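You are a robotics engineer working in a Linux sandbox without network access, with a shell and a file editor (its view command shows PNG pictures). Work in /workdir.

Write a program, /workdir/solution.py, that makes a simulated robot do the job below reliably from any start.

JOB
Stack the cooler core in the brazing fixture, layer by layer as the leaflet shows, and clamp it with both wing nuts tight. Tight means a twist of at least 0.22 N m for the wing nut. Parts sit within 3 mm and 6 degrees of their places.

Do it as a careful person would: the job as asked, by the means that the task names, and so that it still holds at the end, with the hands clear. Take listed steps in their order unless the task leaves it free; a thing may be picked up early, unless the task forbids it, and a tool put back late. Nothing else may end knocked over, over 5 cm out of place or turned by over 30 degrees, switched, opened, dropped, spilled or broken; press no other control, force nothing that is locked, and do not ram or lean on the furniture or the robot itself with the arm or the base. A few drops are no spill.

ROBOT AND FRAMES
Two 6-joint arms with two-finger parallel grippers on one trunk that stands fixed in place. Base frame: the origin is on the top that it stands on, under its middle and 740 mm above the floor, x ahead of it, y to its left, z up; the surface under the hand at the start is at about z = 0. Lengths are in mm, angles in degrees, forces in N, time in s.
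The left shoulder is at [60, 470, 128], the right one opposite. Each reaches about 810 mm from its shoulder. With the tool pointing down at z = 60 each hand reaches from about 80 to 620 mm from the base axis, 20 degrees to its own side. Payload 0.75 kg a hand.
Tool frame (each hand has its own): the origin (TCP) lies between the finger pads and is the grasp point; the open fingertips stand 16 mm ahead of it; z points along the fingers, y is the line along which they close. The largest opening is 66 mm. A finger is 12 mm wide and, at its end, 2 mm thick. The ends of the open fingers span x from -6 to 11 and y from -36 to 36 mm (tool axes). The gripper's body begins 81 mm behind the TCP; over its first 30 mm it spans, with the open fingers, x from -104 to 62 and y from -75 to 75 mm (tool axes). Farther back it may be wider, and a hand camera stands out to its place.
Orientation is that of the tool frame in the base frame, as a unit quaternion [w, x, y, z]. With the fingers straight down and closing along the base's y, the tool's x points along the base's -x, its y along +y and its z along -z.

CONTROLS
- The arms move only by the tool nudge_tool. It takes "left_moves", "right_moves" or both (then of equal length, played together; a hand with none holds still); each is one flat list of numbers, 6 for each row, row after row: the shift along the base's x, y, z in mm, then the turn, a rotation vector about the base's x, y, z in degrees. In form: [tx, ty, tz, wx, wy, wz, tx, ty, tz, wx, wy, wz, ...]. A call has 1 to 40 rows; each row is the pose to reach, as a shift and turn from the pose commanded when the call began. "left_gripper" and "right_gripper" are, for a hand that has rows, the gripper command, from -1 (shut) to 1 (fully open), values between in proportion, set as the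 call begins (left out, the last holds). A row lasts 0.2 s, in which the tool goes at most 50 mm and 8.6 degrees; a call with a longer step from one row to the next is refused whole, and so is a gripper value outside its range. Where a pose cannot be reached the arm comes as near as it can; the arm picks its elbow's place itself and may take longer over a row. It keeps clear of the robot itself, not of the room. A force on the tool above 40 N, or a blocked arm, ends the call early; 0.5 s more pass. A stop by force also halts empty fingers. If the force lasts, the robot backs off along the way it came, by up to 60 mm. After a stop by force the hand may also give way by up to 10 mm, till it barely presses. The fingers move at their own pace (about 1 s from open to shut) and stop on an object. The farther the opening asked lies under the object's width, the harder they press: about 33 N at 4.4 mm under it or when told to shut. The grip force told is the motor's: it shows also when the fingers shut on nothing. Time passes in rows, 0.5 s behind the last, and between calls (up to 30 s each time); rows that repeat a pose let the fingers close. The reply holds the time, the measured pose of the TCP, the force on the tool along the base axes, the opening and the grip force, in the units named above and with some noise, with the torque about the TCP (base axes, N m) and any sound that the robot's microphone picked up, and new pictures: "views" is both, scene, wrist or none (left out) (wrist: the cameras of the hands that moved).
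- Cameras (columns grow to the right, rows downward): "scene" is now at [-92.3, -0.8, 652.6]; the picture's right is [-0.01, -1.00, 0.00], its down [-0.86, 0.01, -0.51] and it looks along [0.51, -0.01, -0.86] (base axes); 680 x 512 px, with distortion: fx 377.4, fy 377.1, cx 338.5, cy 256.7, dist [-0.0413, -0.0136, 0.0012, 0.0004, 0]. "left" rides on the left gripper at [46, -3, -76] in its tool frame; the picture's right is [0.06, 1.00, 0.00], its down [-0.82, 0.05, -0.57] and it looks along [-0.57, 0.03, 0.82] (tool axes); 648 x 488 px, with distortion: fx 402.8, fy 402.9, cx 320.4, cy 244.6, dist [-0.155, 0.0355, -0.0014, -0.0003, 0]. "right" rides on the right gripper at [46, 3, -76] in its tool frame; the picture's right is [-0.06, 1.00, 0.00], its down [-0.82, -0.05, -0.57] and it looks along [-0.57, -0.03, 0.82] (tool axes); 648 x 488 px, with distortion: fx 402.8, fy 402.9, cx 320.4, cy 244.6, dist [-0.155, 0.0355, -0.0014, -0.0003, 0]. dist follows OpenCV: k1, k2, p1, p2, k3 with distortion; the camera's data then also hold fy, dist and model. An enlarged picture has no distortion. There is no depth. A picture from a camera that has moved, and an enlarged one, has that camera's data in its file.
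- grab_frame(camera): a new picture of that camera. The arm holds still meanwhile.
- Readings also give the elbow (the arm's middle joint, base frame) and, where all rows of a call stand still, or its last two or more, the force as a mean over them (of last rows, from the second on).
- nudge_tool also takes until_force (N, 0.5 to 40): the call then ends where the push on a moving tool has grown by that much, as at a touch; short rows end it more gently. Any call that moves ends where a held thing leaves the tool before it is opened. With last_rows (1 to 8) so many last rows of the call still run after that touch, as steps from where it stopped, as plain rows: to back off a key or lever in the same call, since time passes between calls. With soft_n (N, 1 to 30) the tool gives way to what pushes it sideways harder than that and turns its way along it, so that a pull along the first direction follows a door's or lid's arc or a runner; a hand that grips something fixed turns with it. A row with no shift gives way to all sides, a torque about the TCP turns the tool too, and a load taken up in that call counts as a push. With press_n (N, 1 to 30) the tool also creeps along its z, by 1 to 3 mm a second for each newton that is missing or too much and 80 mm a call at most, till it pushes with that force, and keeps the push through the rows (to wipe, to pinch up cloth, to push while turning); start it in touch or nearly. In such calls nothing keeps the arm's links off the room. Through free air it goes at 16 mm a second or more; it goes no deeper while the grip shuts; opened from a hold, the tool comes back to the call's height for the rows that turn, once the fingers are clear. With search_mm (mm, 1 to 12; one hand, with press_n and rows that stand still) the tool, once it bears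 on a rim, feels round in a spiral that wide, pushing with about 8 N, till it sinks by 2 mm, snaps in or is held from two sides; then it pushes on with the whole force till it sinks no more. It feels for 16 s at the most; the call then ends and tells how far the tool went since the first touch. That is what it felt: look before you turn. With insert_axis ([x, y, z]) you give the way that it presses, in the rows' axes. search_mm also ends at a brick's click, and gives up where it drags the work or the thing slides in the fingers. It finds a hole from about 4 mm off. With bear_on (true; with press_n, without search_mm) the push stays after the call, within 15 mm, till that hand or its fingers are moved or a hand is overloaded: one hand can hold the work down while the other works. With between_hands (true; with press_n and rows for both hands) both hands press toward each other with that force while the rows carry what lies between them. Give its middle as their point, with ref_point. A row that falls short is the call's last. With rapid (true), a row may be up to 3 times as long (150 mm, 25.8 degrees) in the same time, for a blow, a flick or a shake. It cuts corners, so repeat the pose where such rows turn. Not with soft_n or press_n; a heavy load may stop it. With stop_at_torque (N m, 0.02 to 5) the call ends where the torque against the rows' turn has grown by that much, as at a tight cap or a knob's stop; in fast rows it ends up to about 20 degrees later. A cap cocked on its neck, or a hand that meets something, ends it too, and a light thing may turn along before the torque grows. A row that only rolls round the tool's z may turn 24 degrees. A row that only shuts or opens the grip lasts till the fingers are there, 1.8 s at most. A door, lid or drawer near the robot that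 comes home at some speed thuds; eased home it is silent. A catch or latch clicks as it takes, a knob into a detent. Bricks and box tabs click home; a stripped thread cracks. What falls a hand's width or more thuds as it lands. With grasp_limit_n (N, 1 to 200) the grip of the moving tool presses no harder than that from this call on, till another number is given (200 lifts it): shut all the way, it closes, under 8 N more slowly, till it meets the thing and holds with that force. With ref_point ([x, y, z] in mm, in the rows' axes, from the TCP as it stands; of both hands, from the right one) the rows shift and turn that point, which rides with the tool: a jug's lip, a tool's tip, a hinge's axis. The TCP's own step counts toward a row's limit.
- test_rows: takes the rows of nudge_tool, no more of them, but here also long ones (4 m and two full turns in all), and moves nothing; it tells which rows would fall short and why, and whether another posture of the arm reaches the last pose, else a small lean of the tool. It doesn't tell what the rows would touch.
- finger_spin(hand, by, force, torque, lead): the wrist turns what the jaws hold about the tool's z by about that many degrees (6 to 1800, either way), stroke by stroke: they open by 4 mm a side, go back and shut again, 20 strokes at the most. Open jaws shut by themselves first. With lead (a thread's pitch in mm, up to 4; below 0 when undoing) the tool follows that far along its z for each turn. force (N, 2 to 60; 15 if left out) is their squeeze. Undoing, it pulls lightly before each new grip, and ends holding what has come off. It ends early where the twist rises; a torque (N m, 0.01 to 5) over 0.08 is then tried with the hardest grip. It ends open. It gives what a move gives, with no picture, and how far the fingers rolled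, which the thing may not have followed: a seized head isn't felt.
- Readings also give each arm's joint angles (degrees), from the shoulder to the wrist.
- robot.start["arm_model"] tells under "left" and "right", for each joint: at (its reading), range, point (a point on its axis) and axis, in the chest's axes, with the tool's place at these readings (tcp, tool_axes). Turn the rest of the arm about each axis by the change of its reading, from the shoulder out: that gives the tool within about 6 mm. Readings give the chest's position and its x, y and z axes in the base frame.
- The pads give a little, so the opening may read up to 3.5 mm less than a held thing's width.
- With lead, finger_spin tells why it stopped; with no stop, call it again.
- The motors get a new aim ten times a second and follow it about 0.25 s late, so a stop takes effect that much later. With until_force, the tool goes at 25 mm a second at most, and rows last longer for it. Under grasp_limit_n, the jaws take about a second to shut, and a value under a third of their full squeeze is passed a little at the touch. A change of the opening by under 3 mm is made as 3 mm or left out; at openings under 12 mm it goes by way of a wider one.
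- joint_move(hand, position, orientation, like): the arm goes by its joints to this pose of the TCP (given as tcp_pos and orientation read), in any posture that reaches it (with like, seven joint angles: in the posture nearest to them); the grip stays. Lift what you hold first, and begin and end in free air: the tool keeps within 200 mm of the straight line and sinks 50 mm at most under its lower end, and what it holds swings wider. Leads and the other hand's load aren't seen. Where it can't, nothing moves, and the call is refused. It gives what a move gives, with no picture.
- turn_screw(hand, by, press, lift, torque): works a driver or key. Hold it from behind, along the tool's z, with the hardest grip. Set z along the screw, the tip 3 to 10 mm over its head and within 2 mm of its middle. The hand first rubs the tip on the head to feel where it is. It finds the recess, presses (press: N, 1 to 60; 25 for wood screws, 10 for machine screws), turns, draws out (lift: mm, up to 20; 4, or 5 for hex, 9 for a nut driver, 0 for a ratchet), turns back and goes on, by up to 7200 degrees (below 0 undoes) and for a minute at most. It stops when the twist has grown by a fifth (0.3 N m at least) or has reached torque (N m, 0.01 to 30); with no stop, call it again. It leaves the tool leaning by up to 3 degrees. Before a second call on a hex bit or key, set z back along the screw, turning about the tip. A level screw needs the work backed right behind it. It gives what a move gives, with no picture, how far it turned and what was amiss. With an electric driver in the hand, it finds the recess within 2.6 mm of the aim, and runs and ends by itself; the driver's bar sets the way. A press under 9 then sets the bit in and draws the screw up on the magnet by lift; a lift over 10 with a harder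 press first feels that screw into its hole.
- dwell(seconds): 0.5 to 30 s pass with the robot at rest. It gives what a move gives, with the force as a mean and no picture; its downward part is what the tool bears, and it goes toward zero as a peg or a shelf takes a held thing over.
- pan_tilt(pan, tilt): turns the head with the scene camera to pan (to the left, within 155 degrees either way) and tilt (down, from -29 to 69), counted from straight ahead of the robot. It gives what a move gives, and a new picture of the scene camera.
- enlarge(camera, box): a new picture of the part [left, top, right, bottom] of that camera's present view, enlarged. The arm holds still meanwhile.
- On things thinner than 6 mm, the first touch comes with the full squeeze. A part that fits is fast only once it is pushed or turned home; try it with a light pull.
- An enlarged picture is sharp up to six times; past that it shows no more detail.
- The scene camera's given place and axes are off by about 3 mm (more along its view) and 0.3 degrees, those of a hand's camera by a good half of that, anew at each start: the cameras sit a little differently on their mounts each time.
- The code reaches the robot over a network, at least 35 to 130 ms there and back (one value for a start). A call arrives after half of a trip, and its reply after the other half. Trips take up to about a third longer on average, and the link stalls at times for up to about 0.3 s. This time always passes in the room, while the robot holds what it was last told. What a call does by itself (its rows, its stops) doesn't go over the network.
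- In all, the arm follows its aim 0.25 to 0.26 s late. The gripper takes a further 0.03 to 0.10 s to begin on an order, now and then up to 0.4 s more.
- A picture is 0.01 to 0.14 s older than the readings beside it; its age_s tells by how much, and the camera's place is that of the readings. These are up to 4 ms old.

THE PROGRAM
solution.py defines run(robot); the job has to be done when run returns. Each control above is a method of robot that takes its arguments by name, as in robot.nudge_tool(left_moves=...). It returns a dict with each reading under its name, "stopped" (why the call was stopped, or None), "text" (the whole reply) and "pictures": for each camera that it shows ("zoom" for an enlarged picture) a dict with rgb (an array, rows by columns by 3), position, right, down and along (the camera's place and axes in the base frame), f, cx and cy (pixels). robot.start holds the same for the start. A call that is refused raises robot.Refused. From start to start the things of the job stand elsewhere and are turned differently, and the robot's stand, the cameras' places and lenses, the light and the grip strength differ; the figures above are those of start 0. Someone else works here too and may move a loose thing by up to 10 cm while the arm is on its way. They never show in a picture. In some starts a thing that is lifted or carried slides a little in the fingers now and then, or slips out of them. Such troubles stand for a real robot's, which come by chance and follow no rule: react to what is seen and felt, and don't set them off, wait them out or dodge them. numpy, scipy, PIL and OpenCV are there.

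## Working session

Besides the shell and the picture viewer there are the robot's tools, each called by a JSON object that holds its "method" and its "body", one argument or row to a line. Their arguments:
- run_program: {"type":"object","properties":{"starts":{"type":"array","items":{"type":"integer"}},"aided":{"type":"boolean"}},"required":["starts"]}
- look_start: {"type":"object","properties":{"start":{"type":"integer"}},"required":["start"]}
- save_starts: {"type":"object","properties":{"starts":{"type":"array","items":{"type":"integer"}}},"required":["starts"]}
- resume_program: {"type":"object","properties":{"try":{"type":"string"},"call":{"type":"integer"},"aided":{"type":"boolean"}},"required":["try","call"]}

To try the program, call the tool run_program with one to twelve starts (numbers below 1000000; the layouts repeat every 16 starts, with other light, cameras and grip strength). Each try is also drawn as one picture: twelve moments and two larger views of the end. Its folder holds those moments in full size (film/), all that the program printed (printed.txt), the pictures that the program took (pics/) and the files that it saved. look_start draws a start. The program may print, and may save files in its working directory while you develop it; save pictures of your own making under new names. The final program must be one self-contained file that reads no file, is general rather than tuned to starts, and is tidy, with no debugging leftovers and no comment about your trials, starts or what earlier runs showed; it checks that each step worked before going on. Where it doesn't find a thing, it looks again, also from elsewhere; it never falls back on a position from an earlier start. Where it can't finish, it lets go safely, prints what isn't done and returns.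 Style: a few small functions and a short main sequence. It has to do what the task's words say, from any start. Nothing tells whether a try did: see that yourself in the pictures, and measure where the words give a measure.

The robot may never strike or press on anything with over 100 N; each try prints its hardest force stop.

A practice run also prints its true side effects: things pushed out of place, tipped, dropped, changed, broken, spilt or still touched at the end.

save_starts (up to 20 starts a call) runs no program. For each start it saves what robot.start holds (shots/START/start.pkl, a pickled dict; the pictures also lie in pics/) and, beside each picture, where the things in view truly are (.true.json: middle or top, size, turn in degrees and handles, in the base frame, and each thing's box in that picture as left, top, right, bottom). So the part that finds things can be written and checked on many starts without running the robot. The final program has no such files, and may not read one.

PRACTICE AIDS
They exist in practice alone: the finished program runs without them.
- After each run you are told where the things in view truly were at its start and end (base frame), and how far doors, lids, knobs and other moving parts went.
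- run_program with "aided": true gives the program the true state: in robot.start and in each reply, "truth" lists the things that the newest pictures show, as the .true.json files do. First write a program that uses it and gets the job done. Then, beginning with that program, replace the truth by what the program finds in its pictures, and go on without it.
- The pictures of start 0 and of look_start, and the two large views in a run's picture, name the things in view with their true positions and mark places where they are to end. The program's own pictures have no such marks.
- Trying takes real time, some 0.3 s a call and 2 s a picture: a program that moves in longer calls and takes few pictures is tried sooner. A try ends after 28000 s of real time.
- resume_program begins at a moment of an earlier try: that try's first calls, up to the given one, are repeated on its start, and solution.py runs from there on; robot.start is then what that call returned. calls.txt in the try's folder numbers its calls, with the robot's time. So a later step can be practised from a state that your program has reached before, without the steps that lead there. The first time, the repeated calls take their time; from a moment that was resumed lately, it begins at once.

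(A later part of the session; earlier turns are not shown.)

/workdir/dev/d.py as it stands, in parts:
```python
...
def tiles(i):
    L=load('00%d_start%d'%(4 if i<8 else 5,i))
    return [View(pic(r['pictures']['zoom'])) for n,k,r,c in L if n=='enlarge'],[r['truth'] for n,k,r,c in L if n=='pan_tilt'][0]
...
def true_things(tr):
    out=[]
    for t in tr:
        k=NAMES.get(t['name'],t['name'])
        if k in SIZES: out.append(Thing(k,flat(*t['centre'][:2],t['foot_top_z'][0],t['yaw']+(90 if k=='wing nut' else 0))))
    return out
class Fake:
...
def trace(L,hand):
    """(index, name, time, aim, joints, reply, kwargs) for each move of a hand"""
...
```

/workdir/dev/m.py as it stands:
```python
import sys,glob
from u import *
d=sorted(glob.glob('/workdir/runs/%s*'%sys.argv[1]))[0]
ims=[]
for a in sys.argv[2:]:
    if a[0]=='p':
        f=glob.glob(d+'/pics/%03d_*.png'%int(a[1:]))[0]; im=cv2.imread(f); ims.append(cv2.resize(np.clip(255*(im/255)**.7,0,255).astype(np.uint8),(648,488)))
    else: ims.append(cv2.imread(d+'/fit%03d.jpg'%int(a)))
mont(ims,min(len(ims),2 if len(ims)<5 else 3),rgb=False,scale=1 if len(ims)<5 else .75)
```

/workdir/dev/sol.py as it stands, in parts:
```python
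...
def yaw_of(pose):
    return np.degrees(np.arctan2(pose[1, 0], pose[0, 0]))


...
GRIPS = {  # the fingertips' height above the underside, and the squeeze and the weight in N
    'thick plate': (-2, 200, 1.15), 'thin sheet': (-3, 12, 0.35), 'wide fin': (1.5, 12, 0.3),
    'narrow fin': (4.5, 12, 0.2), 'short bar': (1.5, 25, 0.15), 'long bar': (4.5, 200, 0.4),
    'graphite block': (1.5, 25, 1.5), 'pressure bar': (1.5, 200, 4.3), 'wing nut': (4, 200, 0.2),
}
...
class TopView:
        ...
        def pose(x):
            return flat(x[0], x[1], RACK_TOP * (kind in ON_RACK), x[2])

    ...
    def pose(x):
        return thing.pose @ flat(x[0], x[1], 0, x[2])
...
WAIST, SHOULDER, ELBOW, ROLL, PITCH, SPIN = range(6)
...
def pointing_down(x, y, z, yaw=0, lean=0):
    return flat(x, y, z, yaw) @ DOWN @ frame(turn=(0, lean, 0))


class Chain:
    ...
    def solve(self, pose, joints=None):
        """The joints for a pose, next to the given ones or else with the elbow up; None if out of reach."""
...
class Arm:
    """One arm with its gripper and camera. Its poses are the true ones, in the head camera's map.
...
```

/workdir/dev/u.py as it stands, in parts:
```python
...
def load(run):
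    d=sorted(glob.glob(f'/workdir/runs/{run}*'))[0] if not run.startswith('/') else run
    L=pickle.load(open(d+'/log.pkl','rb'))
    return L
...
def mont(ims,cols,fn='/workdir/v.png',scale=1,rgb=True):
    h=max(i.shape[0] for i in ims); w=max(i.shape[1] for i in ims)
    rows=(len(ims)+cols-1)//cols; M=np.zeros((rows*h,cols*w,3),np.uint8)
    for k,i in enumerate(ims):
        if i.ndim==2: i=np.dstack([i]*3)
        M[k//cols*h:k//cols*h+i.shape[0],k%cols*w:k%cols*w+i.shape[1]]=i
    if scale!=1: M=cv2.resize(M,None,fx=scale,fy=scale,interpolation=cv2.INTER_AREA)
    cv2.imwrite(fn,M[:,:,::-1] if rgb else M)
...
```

```bash
cd /workdir; sed -n 50,72p runs/028_start32/trace.txt | cut -c1-150; sed -n 140,150p runs/028_start32/trace.txt | cut -c1-150;  sed -n 268,282p runs/028_start32/trace.txt | cut -c1-150; sed -n 372,400p runs/028_start32/trace.txt | cut -c1-250; echo; sed -n 88,96p runs/028_start35/trace.txt | cut -c1-150; sed -n 139,150p runs/028_start37/trace.txt | cut -c1-150; sed -n 50,70p runs/028_start36/trace.txt | cut -c1-150; sed -n 196,215p runs/028_start33/trace.txt | cut -c1-200
```

```text
  fit 29 @101 in_place/head thick plate q 0.88/212 s 0.83 x [ 0.2  0.3 -0.5 -0.7 -0.4 -0.1]
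  in_place True
== short bar @101 t204
 take left short bar [415.9 181.    0. ] yaw 127 hold [0.  0.  1.5] lean 0 @101 t204
  fit 30 @107 take_bearings q 0.93/300 s 0.89 x [-0.1 -0.   0.2  0.   0.   0. ]
  lower z32 [-1.3 -0.2  0.4  0.2 -0.   0.3] @108
  fit 31 @109 look_at/hand short bar q 0.43/90 s 0.41 x [-0.5  0.2 -0.  -0.   0.   0.3]
TROUBLE @109 t225 the short bar is not where it was
survey @122 t241 missing []
== short bar @122 t241
 take left short bar [415.9 181.    0. ] yaw 127 hold [0.  0.  1.5] lean 0 @122 t241
  fit 32 @125 take_bearings q 0.94/297 s 0.92 x [-0.  -0.2  0.1  0.   0.   0. ]
  lower z32 [-1.4 -0.5  0.2  0.  -0.1 -0.3] @126
  fit 33 @127 look_at/hand short bar q 0.44/90 s 0.40 x [-0.7  1.   0.   0.   0.   0.3]
TROUBLE @127 t253 the short bar is not where it was
survey @140 t268 missing []
== short bar @140 t268
 take left short bar [415.9 181.    0. ] yaw 127 hold [0.  0.  1.5] lean 0 @140 t268
  fit 34 @143 take_bearings q 0.93/297 s 0.90 x [ 0.  -0.1  0.1  0.   0.   0. ]
  lower z32 [-0.4 -0.8  0.6 -0.1  0.   0. ] @144
  fit 35 @145 look_at/hand short bar q 0.51/90 s 0.51 x [ 0.1 -0.  -0.1  0.   0.   0.3]
  top 9.9
  lower z1 [ 0.  -0.6 -0.7  0.2  0.2  0.1] @147
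  fit 57 @246 in_place/head thin sheet q 0.74/196 s 0.66 x [ 0.3 -0.4  0.2  0.2  0.1  0.1]
  in_place True
== long bar @246 t483
 take left long bar [515.  240.2   0. ] yaw 93 hold [0.  0.  4.5] lean 0 @246 t483
  fit 58 @252 take_bearings q 0.84/179 s 0.66 x [ 0.  -0.2  0.1  0.1  0.   0. ]
  lower z34 [ 0.   0.3 -0.7 -0.   0.1  0.2] @253
  fit 59 @254 look_at/hand long bar q 0.07/105 s 0.03 x [-0.8 -7.5  0.   0.  -0.  -5.2]
TROUBLE @254 t503 the long bar is not where it was
survey @267 t516 missing []
== long bar @267 t516
 take left long bar [476.8 467.2   0. ] yaw 2 hold [0.  0.  4.5] lean 0 @267 t516
  in_place True
== short bar @451 t876
 take right short bar [ 572.8 -141.     0. ] yaw 46 hold [0.  0.  3.7] lean 25 @451 t876
  fit 100 @457 take_bearings q 0.94/316 s 0.94 x [-0.2  0.   0.   0.1 -0.1  0.1]
  lower z34 [-0.6  0.5 -6.3 -0.3  0.6  0.2] @458
  fit 101 @459 look_at/hand short bar q 0.51/59 s 0.51 x [-0.6  1.2  0.  -0.  -0.  -0.5]
  top 10.0
  lower z4 [ 0.  -0.2 -0.5 -0.2 -0.1  0.1] @461
  trim z4 [ 0.  -0.2 -0.5 -0.2 -0.1  0.1] @461
 took gap 9.0 force 22.4 @464 t911
TROUBLE @464 t911 the right arm does not reach [170. -10. 140.]
  lower z33 [-0.3  1.6  4.6  0.2 -0.1  0.3] @467
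  lower z3 [-0.4  0.3  1.9 -0.  -0.4  0.3] @468
survey @480 t935 missing []
== short bar @480 t935
  fit 125 @662 in_place/head graphite block q 0.86/203 s 0.83 x [-0.2 -0.5 -0.2 -0.3  0.3  0.2]
  in_place True
== pressure bar @662 t1297
 take left pressure bar [501.6  43.3   0. ] yaw 100 hold [0.  0.  2.4] lean 10 @662 t1297
  fit 126 @666 take_bearings q 0.84/178 s 0.83 x [-0.3 -0.1 -0.   0.  -0.  -0. ]
  lower z32 [ 1.2  0.8  2.2 -0.  -0.1 -0.1] @667
  fit 127 @668 look_at/hand pressure bar q 0.86/146 s 0.80 x [ 0.8  0.8 -0.5 -0.   0.   0.3]
  top 9.5
  lower z2 [ 0.6 -0.5  0.6 -0.  -0.1 -0. ] @670
  trim z2 [ 0.6 -0.5  0.6 -0.  -0.1 -0. ] @670
  @673 nudge_tool stopped: stopped in row 6 (left hand): the arm was blocked; the commanded pose is now the measured one stops so far: 1|stopped in row 6 (left hand): the arm was blocked; the commanded pose is now the measured one
TROUBLE @673 t1322 the left arm was stopped: stopped in row 6 (left hand): the arm was blocked; the commanded pose is now the measured one
  @674 nudge_tool stopped: None stops so far: 1
  @675 nudge_tool stopped: stopped in row 4 (left hand): the force on the tool passed its limit at 40 N (the readings are from after the stop); the commanded pose is now the measured one stops so far: 2, the hardest at 40 N|stopped in row 4 (left han

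== short bar @170 t364
 take left short bar [382.9 -22.    0. ] yaw 96 hold [0.  0.  1.9] lean 5 @170 t364
  fit 41 @174 take_bearings q 0.79/660 s 0.68 x [ 0.4 -0.1  0.3 -0.1 -0.  -0. ]
  lower z32 [-1.   0.1 -0.2  0.1 -0.1  0.2] @175
  fit 42 @176 look_at/hand short bar q 0.24/87 s 0.24 x [ 0.5  0.1  0.1  0.  -0.  -0.7]
TROUBLE @176 t380 the short bar is not where it was
survey @189 t397 missing []
== short bar @189 t397
 take left short bar [443.5   9.4   0. ] yaw 96 hold [0.  0.  2.4] lean 10 @189 t397
== long bar @233 t471
 take left long bar [459.9 226.    0. ] yaw 74 hold [0.  0.  4.5] lean 0 @233 t471
  fit 62 @239 take_bearings q 0.93/115 s 0.90 x [-0.1  0.1 -0.  -0.  -0.  -0. ]
  lower z34 [ 0.2 -1.3  2.9 -0.2  0.  -0.1] @240
  fit 63 @241 look_at/hand long bar q 0.45/153 s 0.02 x [  0.4 -22.    0.1   0.    0.    0.8]
TROUBLE @241 t490 the long bar is not where it was
survey @254 t504 missing []
== long bar @254 t504
 take left long bar [577.1 226.2   0. ] yaw 64 hold [0.  0.  4.5] lean 0 @254 t504
  fit 64 @257 take_bearings q 0.71/106 s 0.70 x [ 0.   0.1  0.1 -0.  -0.  -0. ]
  lower z34 [ 0.7 -0.3  4.   0.  -0.2  0.2] @258
  fit 65 @259 look_at/hand long bar q 0.83/101 s 0.77 x [-0.3  0.2 -0.2 -0.   0.   0.2]
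== short bar @101 t214
 take right short bar [ 326.3 -290.3    0. ] yaw 99 hold [0.  0.  1.5] lean 0 @101 t214
  fit 29 @105 take_bearings q 0.90/731 s 0.79 x [-0.1  0.   0.4  0.  -0.  -0. ]
  lower z32 [ 0.   0.5  2.6  0.5 -0.5  0.3] @106
  fit 30 @107 look_at/hand short bar q 0.90/88 s 0.67 x [-0.6 -0.1 -0.3 -0.  -0.   0.1]
  top 9.7
  lower z1 [ 0.5 -0.1  1.7  0.3 -0.2 -0.1] @109
  trim z1 [ 0.5 -0.1  1.7  0.3 -0.2 -0.1] @109
 took gap 52.8 force 22.3 @112 t240
  fit 31 @116 check_grip/hand short bar q 0.92/83 s 0.00 x [ 0.4 -0.  -0.6 -0.  -1.4  0. ]
  trim z102 [-0.1  0.3 -1.8 -0.   0.1 -0.1] @117
  fit 32 @118 check_grip/hand short bar q 0.94/83 s 0.00 x [ 0.1  0.  -0.4 -0.  -0.  -0. ]
  fit 33 @118 check_aim/hand fixture q 0.85/139 s 0.82 x [-1.3 -0.7  0.   0.  -0.  -0.1]
  trim z103 [-0.3 -0.3  0.   0.4  0.3  0.2] @121
  lower z24 [ 1.1 -1.  -1.1 -0.2  0.   0.2] @123
  trim z24 [0.4 0.8 1.  0.2 0.3 0.1] @125
  lower z21 [ 1.4  1.2  1.3  0.3 -0.1  0.1] @126
  fit 34 @130 in_place/head short bar q 0.73/56 s 0.71 x [-2.6  0.4  0.  -0.1 -0.1 -0.3]
  in_place False
TROUBLE @130 t276 the short bar does not lie in its place
survey @141 t288 missing ['short bar']
  fit 79 @319 in_place/head long bar q 0.88/190 s 0.88 x [ 0.1  0.7  0.  -0.5 -0.1  0.1]
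  in_place True
== thin sheet @319 t660
 take right thin sheet [ 372.2 -216.    12. ] yaw 90 hold [ 0.  0. -3.] lean 0 @319 t660
  fit 80 @325 take_bearings q 0.83/598 s 0.80 x [ 0.2 -0.2  0.3 -0.  -0.   0. ]
  lower z39 [ 0.4  1.6 -0.1  0.  -0.1 -0.1] @326
  fit 81 @327 look_at/hand thin sheet q 1.00/130 s 0.99 x [ 0.1  0.1  0.2 -0.  -0.  -0. ]
  top 13.7
  lower z9 [-0.2  0.3  0.3  0.1 -0.  -0.3] @329
  trim z9 [-0.2  0.3  0.3  0.1 -0.  -0.3] @329
  @332 nudge_tool stopped: stopped in row 6 (right hand): the held thing left the tool; the commanded pose is now the measured one stopped in row 6 (right hand): the held thing left the tool; the comm
TROUBLE @332 t689 the right arm was stopped: stopped in row 6 (right hand): the held thing left the tool; the commanded pose is now the measured one
  lower z39 [ 0.1  1.4  1.5  0.  -0.  -0.1] @337
```

```bash
cd /workdir/dev; cat e11.py; python3 e11.py 028_start32 669 676; python3 e11.py 028_start33 328 340; tail -3 ../runs/028_start33/trace.txt | cut -c1-200; python3 m.py 028_start32 31 33 127 59
```

```text
from d import *
L=load(sys.argv[1]); a,b=int(sys.argv[2]),int(sys.argv[3])
for i in range(a,min(b+1,len(L))):
    n,k,r,_=L[i]
    for h in('left','right'):
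        if h+'_moves' in k:
            R=np.array(k[h+'_moves']).reshape(-1,6)
            print(i,h[0],len(R),'last',R[-1],'| pos',r[h+'_tcp_pos'],'F',r[h+'_wrist_force'],'T',r[h+'_torque'],'gap',r[h+'_finger_gap'],r[h+'_grasp_force'],r['stopped'] or '')
    if n!='nudge_tool': print(i,n,k if n!='joint_move' else '')
669 l 5 last [ -0.69   0.23 -12.52  -0.02  -0.     0.08] | pos [498.7, 51.9, 34.8] F [-5.4, 4.9, -0.6] T [-0.09, -0.11, -0.02] gap 42.2 0.1 
670 l 9 last [  0.27  -0.56 -19.23   0.03   0.06  -0.15] | pos [499.0, 51.2, 14.5] F [-0.3, 1.2, -0.3] T [0.11, 0.05, 0.01] gap 42.2 0.1 
671 l 2 last [0. 0. 0. 0. 0. 0.] | pos [499.1, 50.7, 14.5] F [10.2, -9.8, 4.5] T [0.23, 0.25, -0.08] gap 27.9 32.8 
672 l 8 last [ 2.66 -3.04 43.95 -1.65 -1.47  0.35] | pos [500.6, 48.7, 45.2] F [-5.7, 3.6, -6.9] T [-0.07, -0.11, 0.0] gap 27.9 32.7 
673 l 11 last [-31.95  12.19  90.29  -0.34  -0.13   0.48] | pos [480.4, 56.8, 44.7] F [-0.6, 0.2, -3.2] T [0.03, -0.03, 0.03] gap 27.9 33.0 stopped in row 6 (left hand): the arm was blocked; the commanded pose is now the measured one
674 l 9 last [-1.73  0.95 41.4  -0.14  0.03  0.57] | pos [479.0, 58.8, 74.5] F [1.8, -2.4, -4.0] T [-0.02, -0.03, -0.01] gap 27.9 32.4 
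675 l 9 last [-32.4   23.91  48.32   0.62   0.99  -0.15] | pos [459.0, 74.9, 41.8] F [-8.4, 7.4, -5.0] T [0.03, 0.05, 0.04] gap 27.9 33.1 stopped in row 4 (left hand): the force on the tool passed its limit at 40 N (the readings are from after the stop); the commanded pose is now the measured one
328 r 5 last [  0.04   0.36 -11.76   0.03   0.02   0.06] | pos [368.4, -202.8, 43.5] F [0.9, -0.1, -0.2] T [0.03, -0.09, 0.02] gap 64.4 0.1 
329 r 8 last [ -0.64  -0.11 -18.48  -0.07   0.17   0.07] | pos [366.7, -204.3, 24.7] F [-1.1, -0.8, -0.4] T [0.04, 0.01, 0.0] gap 64.4 0.0 
330 r 2 last [0. 0. 0. 0. 0. 0.] | pos [366.7, -204.2, 24.8] F [0.8, 0.9, 1.0] T [-0.15, 0.13, 0.01] gap 53.6 9.5 
331 r 8 last [-0.2  -0.19 30.48  0.11 -0.15 -0.44] | pos [366.5, -204.0, 53.3] F [-1.0, -0.7, -2.0] T [0.1, -0.15, 0.02] gap 53.6 10.3 
332 r 10 last [-1.49 -1.51 85.46 -0.11 -0.02 -0.52] | pos [365.9, -205.4, 132.5] F [-2.3, -1.6, -0.8] T [0.12, -0.13, 0.02] gap 34.8 0.0 stopped in row 6 (right hand): the held thing left the tool; the commanded pose is now the measured one
333 l 2 last [0. 0. 0. 0. 0. 0.] | pos [227.9, 506.4, 260.5] F [-0.5, -2.2, -0.8] T [0.04, 0.04, 0.03] gap 30.8 0.0 
334 r 5 last [-0.44  0.47  6.12  0.03  0.12 -0.02] | pos [365.4, -205.4, 135.1] F [-0.1, -0.9, -1.6] T [0.01, -0.08, 0.02] gap 0.0 0.2 
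335 joint_move 
336 r 5 last [ 1.9   0.34  0.09 -0.21 -0.07  0.09] | pos [367.4, -205.7, 139.2] F [0.3, -0.2, -1.2] T [0.08, -0.09, 0.02] gap 0.0 0.2 
337 r 10 last [  1.23   2.26 -84.71   0.16   0.07   0.51] | pos [367.3, -203.1, 56.0] F [-1.8, -1.7, -0.8] T [0.0, 0.04, -0.04] gap 0.0 1.0 
338 r 11 last [  0.32   0.78 -29.95   0.08   0.06   0.16] | pos [367.9, -202.3, 29.3] F [1.5, 1.7, 8.1] T [-0.26, 0.19, 0.0] gap 0.0 0.6 
339 r 6 last [ 0.  0.  0. -0.  0. -0.] | pos [368.1, -202.2, 29.3] F [0.0, 0.2, 5.8] T [-0.06, 0.11, -0.05] gap 0.0 0.3 
340 r 6 last [ 0. -0. -0.  0.  0.  0.] | pos [368.1, -202.3, 29.4] F [-1.6, -2.1, 3.4] T [0.09, -0.13, 0.02] gap 0.0 0.3 
  @332 nudge_tool stopped: stopped in row 6 (right hand): the held thing left the tool; the commanded pose is now the measured one stopped in row 6 (right hand): the held thing left the tool; the comm
TROUBLE @332 t689 the right arm was stopped: stopped in row 6 (right hand): the held thing left the tool; the commanded pose is now the measured one
  lower z39 [ 0.1  1.4  1.5  0.  -0.  -0.1] @337
```

View /workdir/v.png

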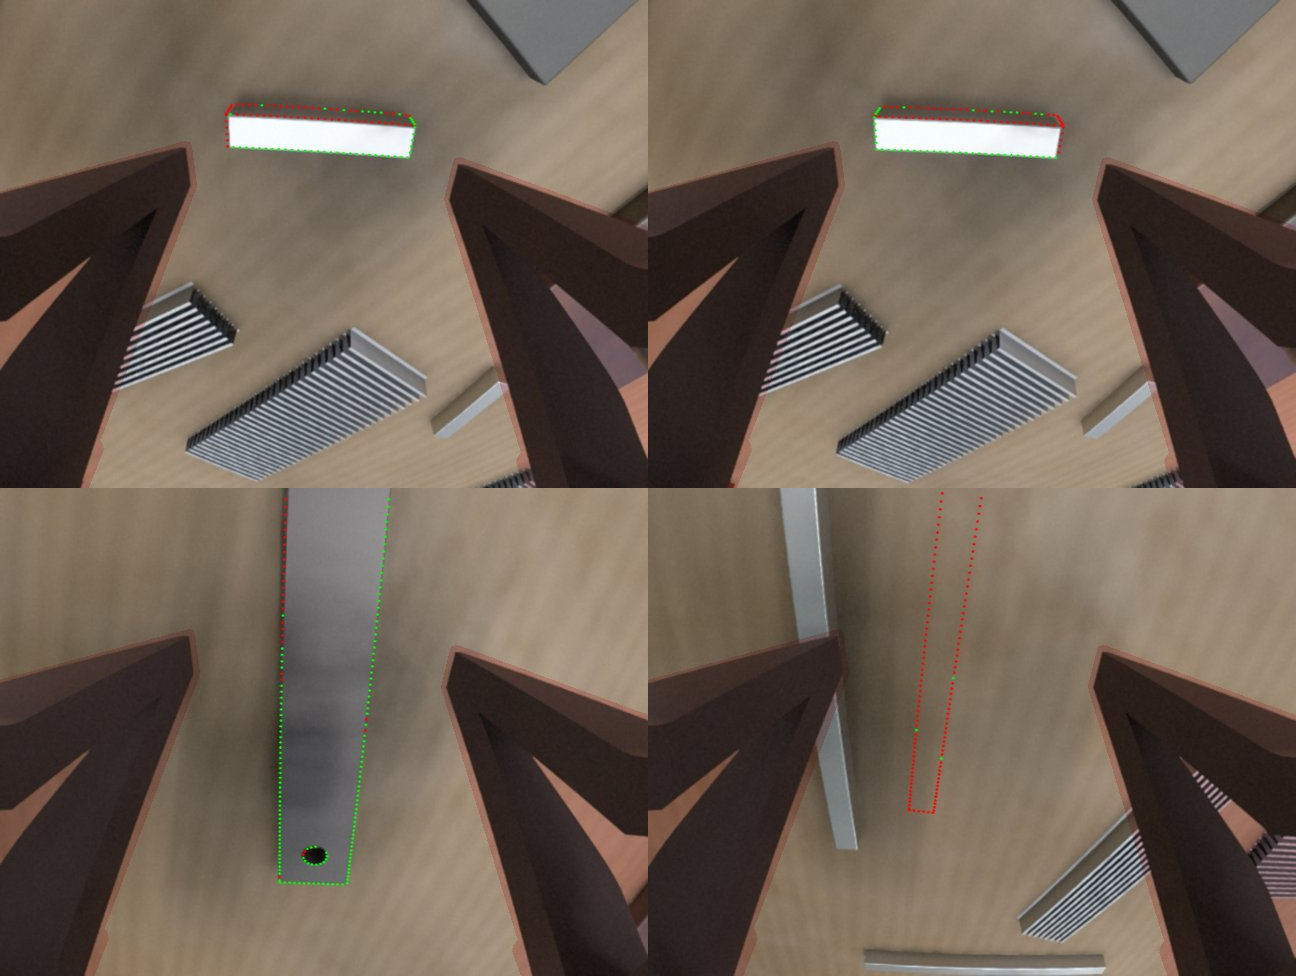

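```bash
cd /workdir; ls runs/028_start32/film; tail -22 runs/028_start32/calls.txt | cut -c1-220; cd dev; python3 - <<'E'
from d import *
L=load('028_start32')
for i in range(669,676):
    r=L[i][2]; print(i,r['left_joint angles'],r['left_elbow'],r['left_orientation'], r['time'])
print(L[673][2]['text']); print(np.array(L[673][1]['left_moves']).reshape(-1,6).round(1))
print(L[675][2]['text'])
fs=sorted(glob.glob('/workdir/runs/028_start32/film/*'))
mont([cv2.imread(f) for f in fs[-2:]],2,rgb=False)
E
```

```text
00_0s.png
01_47s.png
02_101s.png
03_145s.png
04_209s.png
05_295s.png
06_459s.png
07_639s.png
08_791s.png
09_934s.png
10_1152s.png
11_1326s.png
654 1284.0 s nudge_tool
655 1285.6 s nudge_tool
656 1287.1 s nudge_tool
657 1290.1 s nudge_tool
658 1292.1 s nudge_tool
659 1293.2 s nudge_tool
660 1295.6 s nudge_tool
661 1297.3 s nudge_tool
662 1297.4 s enlarge
663 1302.4 s nudge_tool
664 1306.9 s nudge_tool
665 1308.9 s nudge_tool
666 1309.0 s grab_frame
667 1312.0 s nudge_tool
668 1312.0 s grab_frame
669 1314.0 s nudge_tool
670 1316.4 s nudge_tool
671 1317.7 s nudge_tool
672 1320.1 s nudge_tool
673 1321.8 s nudge_tool
674 1324.2 s nudge_tool
675 1325.5 s nudge_tool
669 [42.8, 56.3, 0.0, 35.9, 2.6, 80.9, 141.2] [268.0, 277.9, 245.1] [0.025, 0.757, -0.65, 0.058] 1314.0
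670 [42.8, 57.3, 0.0, 37.9, 2.7, 78.1, 141.0] [268.9, 276.9, 240.0] [0.025, 0.757, -0.651, 0.057] 1316.4
671 [42.8, 57.1, 0.0, 38.4, 2.8, 77.5, 140.9] [269.0, 277.0, 241.0] [0.026, 0.757, -0.65, 0.059] 1317.7
672 [42.8, 56.6, 0.0, 33.5, 2.8, 82.3, 141.5] [268.1, 277.8, 243.0] [0.027, 0.758, -0.648, 0.064] 1320.1
673 [43.6, 56.0, 0.0, 34.4, 2.7, 87.4, 142.7] [264.1, 275.0, 246.0] [0.024, 0.761, -0.648, 0.017] 1321.8
674 [43.5, 57.4, 0.0, 26.0, 2.9, 95.4, 143.5] [266.8, 274.2, 240.1] [0.026, 0.764, -0.644, 0.009] 1324.2
675 [43.7, 55.1, 0.0, 37.0, 2.9, 93.2, 143.4] [262.1, 277.2, 251.1] [0.023, 0.763, -0.644, -0.047] 1325.5
time: 1321.8
left_tcp_pos: [480.4, 56.8, 44.7]
left_orientation: [0.024, 0.761, -0.648, 0.017]
left_wrist_force: [-0.6, 0.2, -3.2]
left_torque: [0.03, -0.03, 0.03]
left_finger_gap: 27.9
left_grasp_force: 33.0
left_joint angles: [43.6, 56.0, 0.0, 34.4, 2.7, 87.4, 142.7]
left_elbow: [264.1, 275.0, 246.0]
right_tcp_pos: [228.7, -515.0, 260.2]
right_orientation: [0.008, -0.006, 1.0, 0.014]
right_wrist_force: [-0.3, -0.3, 0.1]
right_torque: [0.06, 0.03, 0.0]
right_finger_gap: 64.3
right_grasp_force: 0.1
right_joint angles: [-17.0, -34.8, 0.0, 115.0, 1.8, 99.5, -17.5]
right_elbow: [-57.0, -433.9, 407.9]
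left joints allow a turn about the tool's z of: [310.0, -30.0]
chest position: [-0.0, 0.2, 128.0]
chest axes: [[1.0, 0.0, -0.0001], [0.0, 1.0, 0.0], [0.0001, 0.0, 1.0]]
head pan, tilt: [-0.1, 57.9]
stops so far: 1
stopped in row 6 (left hand): the arm was blocked; the commanded pose is now the measured one
[[ -1.5  -0.5   9.2  -0.4  -0.4  -0. ]
 [ -6.    0.4  26.4  -0.8  -0.8  -0. ]
 [-12.8   2.3  49.1  -1.2  -1.2   0. ]
 [-20.3   5.6  69.1  -1.2  -1.2   0.1]
 [-27.2   8.7  87.2  -1.2  -1.2   0.3]
 [-31.9  10.8  99.7  -1.3  -1.1   0.3]
 [-33.6  11.5 104.1  -1.3  -1.1   0.4]
 [-33.6  11.5 104.1  -1.3  -1.1   0.4]
 [-33.6  11.5 104.1  -1.3  -1.1   0.4]
 [-33.6  11.5 104.1  -1.3  -1.1   0.4]
 [-32.   12.2  90.3  -0.3  -0.1   0.5]]
time: 1325.5
left_tcp_pos: [459.0, 74.9, 41.8]
left_orientation: [0.023, 0.763, -0.644, -0.047]
left_wrist_force: [-8.4, 7.4, -5.0]
left_torque: [0.03, 0.05, 0.04]
left_finger_gap: 27.9
left_grasp_force: 33.1
left_joint angles: [43.7, 55.1, 0.0, 37.0, 2.9, 93.2, 143.4]
left_elbow: [262.1, 277.2, 251.1]
right_tcp_pos: [228.7, -515.0, 260.2]
right_orientation: [0.008, -0.006, 1.0, 0.014]
right_wrist_force: [-0.4, -0.5, -0.1]
right_torque: [-0.01, 0.02, -0.01]
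right_finger_gap: 64.3
right_grasp_force: 0.1
right_joint angles: [-17.0, -34.8, 0.0, 115.0, 1.8, 99.5, -17.5]
right_elbow: [-57.0, -433.9, 407.9]
left joints allow a turn about the tool's z of: [310.0, -30.0]
chest position: [-0.0, 0.2, 128.0]
chest axes: [[1.0, 0.0001, -0.0001], [-0.0001, 1.0, 0.0], [0.0001, 0.0, 1.0]]
head pan, tilt: [-0.1, 57.9]
stops so far: 2, the hardest at 40 N
stopped in row 4 (left hand): the force on the tool passed its limit at 40 N (the readings are from after the stop); the commanded pose is now the measured one
```

View /workdir/v.png

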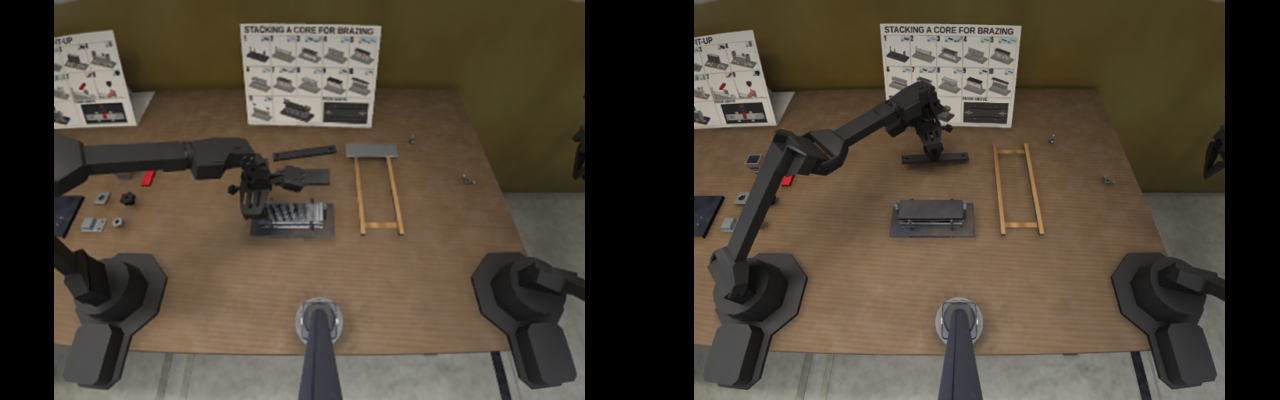

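```bash
cd /workdir/dev; cat t9.py | head -40; python3 - <<'E'
from d import *
L=load('028_start32'); arms=[Arm(Fake(L),h) for h in('left','right')]
def tq(a,j,w):
    own=np.sin(np.radians(j[SHOULDER]+np.array([11.3,j[ELBOW]])))@(0.61,0.375)
    return own*11.1+w*np.linalg.norm((a.chain.pose(j)[:3,3]-a.chain.pivots[SHOULDER])[:2])/1000
for i in range(16):
    _,tr=tiles(i); T=true_things(tr); out=[]
    for kind in('pressure bar','graphite block','thick plate'):
      for t in T:
        if t.kind==kind:
            v=[]
            for a in arms:
                j=a.chain.solve(pointing_down(*t.pose[:2,3],17,0)); v.append(99 if j is None else tq(a,j,GRIPS[kind][2]))
            out.append('%s %s yaw %.0f T %.1f'%(kind[:5],t.pose[:2,3].round(),yaw_of(t.pose),min(v)))
    print(i,' | '.join(out))
for a in arms:
  for xy in((260,70),(210,20),(260,20),(260,-30)):
    print(a.hand,xy,[round(tq(a,a.chain.solve(pointing_down(*xy,z,0)),4.3),1) for z in(80,140)])
print(tq(arms[0],np.array([43.6,56,34.4,2.7,87.4,142.7]),4.3))
E
```

```text
from d import *
import sol,os
def bench_of(i):
    L=load('00%d_start%d'%(4 if i<8 else 5,i)); b=Bench.__new__(Bench); b.arms=[Arm(Fake(L),h) for h in('left','right')]
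    fn='/workdir/dev/cache%d.pkl'%i
    if not os.path.exists(fn):
        V,tr=tiles(i); top=TopView(V); th=take_stock(top,[]); pickle.dump(([(t.kind,t.pose) for t in th],top.tallest_unknown().astype(np.uint8)),open(fn,'wb'))
    th,u=pickle.load(open(fn,'rb')); b.things=[Thing(*t) for t in th]; b.unknown=grown(u.astype(np.float32),2)
    pl=sorted([t for t in b.things if t.kind in ON_RACK],key=lambda t:t.pose[0,3])
    for t,k in zip(pl,(0,1,1,0)): t.kind=ON_RACK[k]
    b.room=cv2.distanceTransform((np.maximum(b.unknown,b.heights())<100).astype(np.uint8),cv2.DIST_L2,5)
    b.fixture=[t for t in b.things if t.kind=='fixture'][0]
    return b
if __name__=='__main__':
  for i in map(int,sys.argv[1:]):
    b=bench_of(i); out=[]; t0=time.time()
    def take(bench,arm,thing,hold):
        arm.held=thing; h=hold.pose@frame(TIP); lean=np.degrees(np.arccos(-h[2,2]))
        e=b.effort(arm,hold,thing.pose,30,b.heights(thing)); out.append('X' if hold.width!=thing.size[1] else 'ROLL' if abs(h[2,1])>.01 else '')
        out.append('%s%s:%s%s%s'%(thing.kind[0],thing.kind.split()[-1][0],arm.hand[0].upper(),'' if abs(lean)+abs(h[0,3])<.1 or thing.kind=='wing nut' and abs(lean)<.1 else '(%.0f°,%.0f)'%(lean,h[0,3]),'' if e<1.5 else '[%.1f@%d,%d]'%(e,*thing.pose[:2,3]))); arm.hold=hold
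    def set_down(bench,arm,spot): arm.held.pose=spot; out.append('->%d,%d'%tuple(spot[:2,3]))
    sol.take=take; sol.set_down=set_down
    if b.fixture.pose[0,1]<0: b.fixture.pose=b.fixture.pose@HALF_TURN
    level=12
    steps=[]
    for layer in LAYERS:
        for kind,way in layer: steps.append((kind,way[0],level))
        level+=SIZES[kind][2]
    steps+=[('wing nut',(s*STUD_X,0,0),level) for s in(1,-1)]
    for kind,(x,y,_),level in steps:
        try:
            arm,end=fetch(b,kind,b.fixture.pose@flat(x,y,level+4),STUD_TOP+1-level); arm.held.stacked=True
            e=b.effort(arm,arm.hold,end,STUD_TOP+1-level,b.heights(arm.held))
            if e>1.5: out[-1]+='{%.1f}'%e
        except Trouble as t: out.append('!!'+str(t))
    print(i,b.fixture.pose[:2,3].round(),missing(b.things),'%.0fs'%(time.time()-t0),' '.join(o for o in out if len(o)>4 and '(5°,0)' not in o or o in ('X','ROLL') or '[' in o or '{' in o),flush=True)
0 press [499.  44.] yaw -80 T 99.0 | graph [404.  48.] yaw -90 T 10.5 | thick [ 502. -165.] yaw -90 T 10.1 | thick [ 247. -165.] yaw -90 T 6.4
1 press [505.  88.] yaw 110 T 13.0 | graph [359.  52.] yaw -80 T 9.8 | thick [ 452. -215.] yaw -90 T 8.7 | thick [ 197. -215.] yaw -90 T 5.0
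2 press [111. -77.] yaw 91 T 8.5 | graph [436. -19.] yaw -62 T 11.4 | thick [ 504. -233.] yaw -85 T 9.4 | thick [ 250. -256.] yaw -85 T 4.9
3 press [496.  70.] yaw -90 T 13.2 | graph [555. 159.] yaw 88 T 11.4 | thick [ 535. -147.] yaw -82 T 10.9 | thick [ 283. -185.] yaw -82 T 6.5
4 press [490.  39.] yaw -87 T 99.0 | graph [390.  79.] yaw -111 T 9.8 | thick [ 395. -172.] yaw -94 T 8.3 | thick [ 141. -152.] yaw -94 T 5.8
5 press [507. -60.] yaw -97 T 99.0 | graph [389. -29.] yaw -85 T 10.6 | thick [ 564. -285.] yaw -95 T 10.1 | thick [ 310. -263.] yaw -95 T 5.7
6 press [604. 197.] yaw 92 T 99.0 | graph [417. 121.] yaw 2 T 9.5 | thick [ 510. -206.] yaw -92 T 9.8 | thick [ 255. -197.] yaw -92 T 5.9
7 press [487.  91.] yaw -89 T 12.7 | graph [377. 108.] yaw -103 T 9.2 | thick [ 436. -130.] yaw -83 T 9.5 | thick [ 183. -159.] yaw -83 T 5.9
8 press [549. -18.] yaw -122 T 99.0 | graph [380.  39.] yaw -104 T 10.3 | thick [ 487. -229.] yaw -92 T 9.2 | thick [ 232. -221.] yaw -92 T 5.2
9 press [540.  60.] yaw 72 T 99.0 | graph [406.  91.] yaw -98 T 9.8 | thick [ 502. -165.] yaw -90 T 10.1 | thick [ 247. -165.] yaw -90 T 6.4
10 press [573. 118.] yaw -107 T 99.0 | graph [468.  72.] yaw -98 T 11.0 | thick [ 391. -152.] yaw -92 T 8.5 | thick [ 136. -142.] yaw -92 T 6.0
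11 press [444.  94.] yaw -83 T 11.8 | graph [373.  20.] yaw -90 T 10.6 | thick [ 354. -220.] yaw -86 T 7.0 | thick [  99. -237.] yaw -86 T 3.8
12 press [586. -17.] yaw 102 T 99.0 | graph [463.  28.] yaw 89 T 11.7 | thick [ 491. -172.] yaw -91 T 9.9 | thick [ 236. -165.] yaw -91 T 6.3
13 press [434. 174.] yaw 177 T 10.4 | graph [375. -15.] yaw -85 T 10.7 | thick [ 491. -207.] yaw -84 T 9.5 | thick [ 237. -236.] yaw -84 T 5.0
14 press [494.  82.] yaw -88 T 12.9 | graph [388.  31.] yaw 89 T 10.6 | thick [ 396. -228.] yaw -93 T 7.6 | thick [ 141. -214.] yaw -93 T 4.5
15 press [587. 100.] yaw -96 T 99.0 | graph [423.  62.] yaw -91 T 10.5 | thick [ 519. -190.] yaw -94 T 10.2 | thick [ 264. -173.] yaw -94 T 6.5
left (260, 70) [np.float64(9.5), np.float64(9.4)]
left (210, 20) [np.float64(10.2), np.float64(10.1)]
left (260, 20) [np.float64(10.6), np.float64(10.6)]
left (260, -30) [np.float64(11.8), np.float64(11.8)]Traceback (most recent call last):
  File "<stdin>", line 18, in <module>
  File "<stdin>", line 4, in tq
TypeError: 'NoneType' object is not subscriptable
```

```bash
cd /workdir/dev; grep -n -A12 "== pressure" ../runs/016_start7/trace.txt | cut -c1-150; cat > e20.py <<'E'
from d import *
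import re
def own(j): return np.sin(np.radians(j[SHOULDER]+np.array([11.3,j[ELBOW]])))@(0.61,0.375)
if __name__=='__main__':
  L=load(sys.argv[1]); a,b=int(sys.argv[3]),int(sys.argv[4]); prev=None
  for i,n,t,aim,j,r,k in trace(L,sys.argv[2]):
    if a<=i<=b: print(i,'rows',len(k.get(sys.argv[2]+'_moves',[]))//6,'t %.1f'%t,'sh %.1f el %.1f'%(j[1],j[2]),'own %.2f'%own(j),'lag',(j-aim).round(1),'F',r[sys.argv[2]+'_wrist_force'],'pos',r[sys.argv[2]+'_tcp_pos'])
E
n=$(grep "== pressure" ../runs/016_start7/trace.txt | sed 's/.*@\([0-9]*\).*/\1/' | head -1); python3 e20.py 016_start7 left $n $((n+20)); python3 e20.py 028_start32 left 664 673;  python3 e20.py 028_start32 right 455 468
```

```text
320:== pressure bar @551 t1174
321- take left pressure bar [488.   91.9   0. ] yaw 91 hold [0.  0.  1.5] lean 0 @551 t1174
322-  fit 121 @555 take_bearings q 0.92/214 s 0.89 x [-0.3  0.  -0.1 -0.  -0.  -0. ]
323-  lower z32 [-1.8  0.2 -2.3  0.1  0.4 -0.2] @556
324-  fit 122 @557 look_at/hand pressure bar q 0.99/149 s 0.98 x [ 0.5  0.7 -0.4 -0.   0.   0. ]
325-  top 9.6
326-  lower z1 [-1.1  0.4 -0.9  0.1  0.1 -0.1] @559
327-  trim z1 [ 0.1 -0.2 -0.7 -0.1 -0.2 -0.1] @560
328- took gap 27.9 force 26.4 @563 t1200
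329-  fit 123 @567 check_grip/hand pressure bar q 1.00/168 s 0.98 x [-0.2 -0.1 -0.2  0.  -0.1  0.1]
330-  trim z100 [-0.2  0.6  0.3  0.2  0.2  0.1] @572
331-  fit 124 @573 check_grip/hand pressure bar q 0.95/166 s 0.93 x [-0.1 -0.   0.  -0.1 -0.  -0. ]
332-  fit 125 @574 check_aim/head pressure bar q 1.00/209 s 0.99 x [-0.4 -0.2  0.2 -0.   0.3 -0.1]
552 rows 20 t 1179.3 sh 29.5 el 63.0 own 0.77 lag [ 0.3  0.3  0.8 -0.1 -0.  -0.1] F [-7.5, 8.8, -3.1] pos [357.6, 63.3, 147.0]
553 rows 20 t 1183.9 sh 41.9 el 42.6 own 0.86 lag [ 0.2  0.6  0.6  0.1 -0.  -0.4] F [-12.3, 10.9, -4.9] pos [464.7, 101.3, 140.9]
554 rows 5 t 1185.5 sh 41.9 el 42.5 own 0.86 lag [ 0.   1.8  0.1 -0.   0.  -0.1] F [1.1, -1.6, -0.9] pos [466.5, 101.9, 140.9]
556 rows 10 t 1188.4 sh 49.2 el 47.0 own 0.90 lag [ 0.1  1.8  0.5  0.1  0.  -0.2] F [-3.2, 1.3, -1.7] pos [484.9, 93.0, 46.7]
558 rows 5 t 1190.2 sh 49.3 el 48.9 own 0.90 lag [ 0.1  1.7  0.5 -0.1 -0.2  0.4] F [5.6, -4.3, 0.2] pos [485.6, 93.3, 36.1]
559 rows 8 t 1192.5 sh 50.1 el 50.9 own 0.90 lag [ 0.1  1.6  0.8 -0.  -0.3  0.1] F [-3.2, 2.5, -1.5] pos [485.0, 93.8, 17.7]
560 rows 5 t 1194.1 sh 50.2 el 50.8 own 0.90 lag [ 0.   1.8  0.3 -0.  -0.1  0. ] F [5.0, -4.9, 0.2] pos [486.1, 93.2, 17.9]
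561 rows 2 t 1195.5 sh 50.1 el 50.8 own 0.90 lag [ 0.   1.7  0.3 -0.  -0.1  0. ] F [4.1, -4.5, -1.0] pos [486.0, 93.2, 18.0]
562 rows 8 t 1197.7 sh 48.2 el 47.6 own 0.90 lag [-0.   2.2  0.8  0.  -0.1  0.1] F [2.5, -2.0, -4.4] pos [486.8, 92.4, 53.5]
563 rows 10 t 1200.4 sh 41.0 el 44.3 own 0.86 lag [-0.   2.6  0.7 -0.  -0.4 -0.1] F [12.5, -11.1, -0.1] pos [467.5, 101.3, 140.4]
564 rows 20 t 1205.0 sh 30.8 el 61.7 own 0.78 lag [-0.2  3.4 -0.1  0.1  0.1  0.2] F [8.8, -12.2, -2.1] pos [370.0, 63.8, 143.2]
565 rows 20 t 1209.6 sh 18.7 el 81.0 own 0.67 lag [-0.2  3.  -0.1  0.   0.2  0.1] F [5.0, -10.3, -1.9] pos [258.1, 61.8, 143.1]
566 rows 5 t 1211.2 sh 18.7 el 81.1 own 0.67 lag [-0.1  2.1  0.3  0.1  0.  -0.1] F [0.4, -1.3, -5.1] pos [256.5, 62.0, 142.8]
568 rows 6 t 1213.4 sh 19.3 el 84.4 own 0.67 lag [-0.   1.6  0.5 -0.1  0.   0. ] F [0.6, 0.0, -2.4] pos [256.5, 62.7, 120.7]
569 rows 5 t 1215.0 sh 19.3 el 84.5 own 0.68 lag [-0.   1.3  0.5 -0.  -0.  -0. ] F [-0.3, 2.3, -5.5] pos [256.2, 62.7, 120.4]
570 rows 5 t 1216.6 sh 19.8 el 84.5 own 0.68 lag [-0.   1.6  0.5 -0.1  0.1 -0. ] F [0.2, 0.3, -5.4] pos [255.7, 63.1, 116.6]
571 rows 5 t 1218.2 sh 19.8 el 84.4 own 0.68 lag [-0.   1.6  0.5 -0.1 -0.3 -0. ] F [3.0, -5.9, -3.1] pos [256.9, 61.9, 116.7]
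664 rows 20 t 1306.9 sh 43.3 el 41.3 own 0.87 lag [ 0.2  0.1  1.3 -0.2 -0.2 -0.3] F [-10.7, 10.3, -3.5] pos [467.6, 72.5, 135.8]
665 rows 7 t 1308.9 sh 43.7 el 40.5 own 0.87 lag [-0.   1.5  0.7 -0.  -0.2  0.1] F [6.0, -6.0, 2.6] pos [470.2, 72.3, 135.7]
667 rows 11 t 1312.0 sh 57.1 el 32.2 own 0.94 lag [-0.1  1.6  0.1 -0.1  0.3 -0.2] F [7.3, -6.7, 1.6] pos [500.8, 52.0, 46.6]
669 rows 5 t 1314.0 sh 56.3 el 35.9 own 0.94 lag [ 0.   1.3  0.5 -0.1  0.  -0.1] F [-5.4, 4.9, -0.6] pos [498.7, 51.9, 34.8]
670 rows 9 t 1316.4 sh 57.3 el 37.9 own 0.94 lag [ 0.   1.7  0.  -0.1  0.2  0. ] F [-0.3, 1.2, -0.3] pos [499.0, 51.2, 14.5]
671 rows 2 t 1317.7 sh 57.1 el 38.4 own 0.94 lag [ 0.   1.4  0.6  0.1 -0.4 -0. ] F [10.2, -9.8, 4.5] pos [499.1, 50.7, 14.5]
672 rows 8 t 1320.1 sh 56.6 el 33.5 own 0.94 lag [ 0.   2.7  0.5 -0.1  0.1 -0. ] F [-5.7, 3.6, -6.9] pos [500.6, 48.7, 45.2]
673 rows 11 t 1321.8 sh 56.0 el 34.4 own 0.94 lag [-0.5 12.4 -0.7  0.  -2.6 -1. ] F [-0.6, 0.2, -3.2] pos [480.4, 56.8, 44.7]
455 rows 20 t 893.2 sh 18.8 el 66.2 own 0.68 lag [-0.1 -0.2  1.5  0.5 -0.1  0.5] F [-8.2, -4.0, -3.4] pos [488.9, -318.5, 226.0]
456 rows 16 t 897.0 sh 43.5 el 43.4 own 0.87 lag [ 0.   1.6  0.4  0.1 -0.2 -0.1] F [3.3, 3.2, 0.2] pos [502.6, -134.5, 137.4]
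458 rows 11 t 900.1 sh 63.6 el 23.7 own 0.96 lag [ 0.   3.1 -1.1  0.3  0.6 -0.4] F [8.3, 7.9, -1.7] pos [563.2, -135.3, 37.8]
460 rows 5 t 902.0 sh 62.5 el 26.4 own 0.96 lag [-0.   2.  -0.8  0.1  0.7 -0.2] F [-7.4, -7.2, -0.3] pos [562.8, -135.1, 35.8]
461 rows 9 t 904.4 sh 62.7 el 30.3 own 0.96 lag [ 0.   2.  -0.2 -0.2  0.3 -0.1] F [9.8, 10.1, 3.9] pos [562.4, -135.8, 13.5]
462 rows 2 t 905.9 sh 62.3 el 31.0 own 0.96 lag [ 0.   1.6  0.5 -0.1 -0.2 -0.1] F [10.7, 10.9, 4.3] pos [562.4, -135.4, 13.5]
463 rows 8 t 908.2 sh 62.8 el 24.2 own 0.96 lag [-0.   2.6 -1.5  0.3  1.1 -0.1] F [4.8, 5.0, 0.6] pos [562.4, -134.8, 44.3]
464 rows 11 t 911.0 sh 43.4 el 43.7 own 0.87 lag [-0.   1.6  0.4  0.1  0.1  0.2] F [-3.3, -4.1, -3.0] pos [501.6, -135.6, 137.0]
466 rows 5 t 913.5 sh 43.3 el 43.8 own 0.87 lag [0.  1.9 0.  0.2 0.1 0.3] F [-0.2, 0.0, -1.6] pos [503.1, -134.8, 137.0]
467 rows 11 t 916.4 sh 61.7 el 25.6 own 0.96 lag [ 0.1  1.9 -0.8  0.3  0.8 -0.3] F [4.4, 5.0, 0.9] pos [563.2, -134.3, 48.1]
468 rows 11 t 919.1 sh 61.2 el 32.9 own 0.96 lag [ 0.1  1.1  1.4 -0.1 -0.6  0.3] F [8.6, 8.0, 5.3] pos [562.9, -135.9, 15.3]
```

```bash
cd /workdir/dev; python3 - <<'E'
from d import *
import os
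for d in sorted(glob.glob('/workdir/runs/0*')):
    if not os.path.exists(d+'/log.pkl') or int(d.split('/')[-1][:3])<8: continue
    L=load(d); n=0; ev=[]
    for i,(nm,k,r,_) in enumerate(L):
        if 'grasp_limit_n' in k: n+=1; last=i
        if 'left the tool' in (r.get('stopped') or ''):
            h='left' if 'left_moves' in k else 'right'
            ev.append((n,i,'dt %.1f'%(r['time']-L[last][2]['time']),L[last][2][h+'_tcp_pos'],r[h+'_tcp_pos'],L[last][2][h+'_finger_gap']))
    print(d.split('/')[-1],'grips',n,ev)
E
grep -h "check_grip" ../runs/01[2-6]*/trace.txt ../runs/028*/trace.txt | grep -v " fin " | sed 's/.*check_grip.hand//' | awk '{print}' | python3 -c "
import sys,re,numpy as np
for l in sys.stdin:
    x=np.array(l.split('[')[1].split(']')[0].split(),float)
    if abs(x[0])>1.8 or abs(x[2])>1.8 or abs(x[4])>2.5: print(l.rstrip())
"
```

```text
008_start16 grips 0 []
008_start21 grips 0 []
009_start3 grips 0 []
010_start3 grips 0 []
010_start4 grips 0 []
011_start0 grips 2 []
011_start7 grips 1 []
012_start0 grips 1 [(1, 85, 'dt 13.8', [247.0, -158.9, 26.5], [254.0, 45.5, 144.6], 53.5)]
012_start7 grips 1 []
013_start7 grips 0 []
014_start7 grips 0 []
015_start7 grips 0 []
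016_start0 grips 0 []
016_start7 grips 17 []
017_start7 grips 1 []
018_start7 grips 2 []
019_start7 grips 0 []
 thick plate q 0.99/145 s 0.96 x [-0.3 -0.1 -1.9 -0.2 -0.4 -0. ]
 thick plate q 0.92/145 s 0.90 x [ 1.1  0.2 -3.5 -0.2  0.3 -0.5]
 long bar q 0.95/106 s 0.93 x [ 1.3 -0.1 -1.9 -0.  -0.8 -0.1]
 long bar q 1.00/105 s 0.90 x [ 1.6 -0.2 -1.9  0.  -0.8  0. ]Traceback (most recent call last):
  File "<stdin>", line 10, in <module>
IndexError: list index out of range
```

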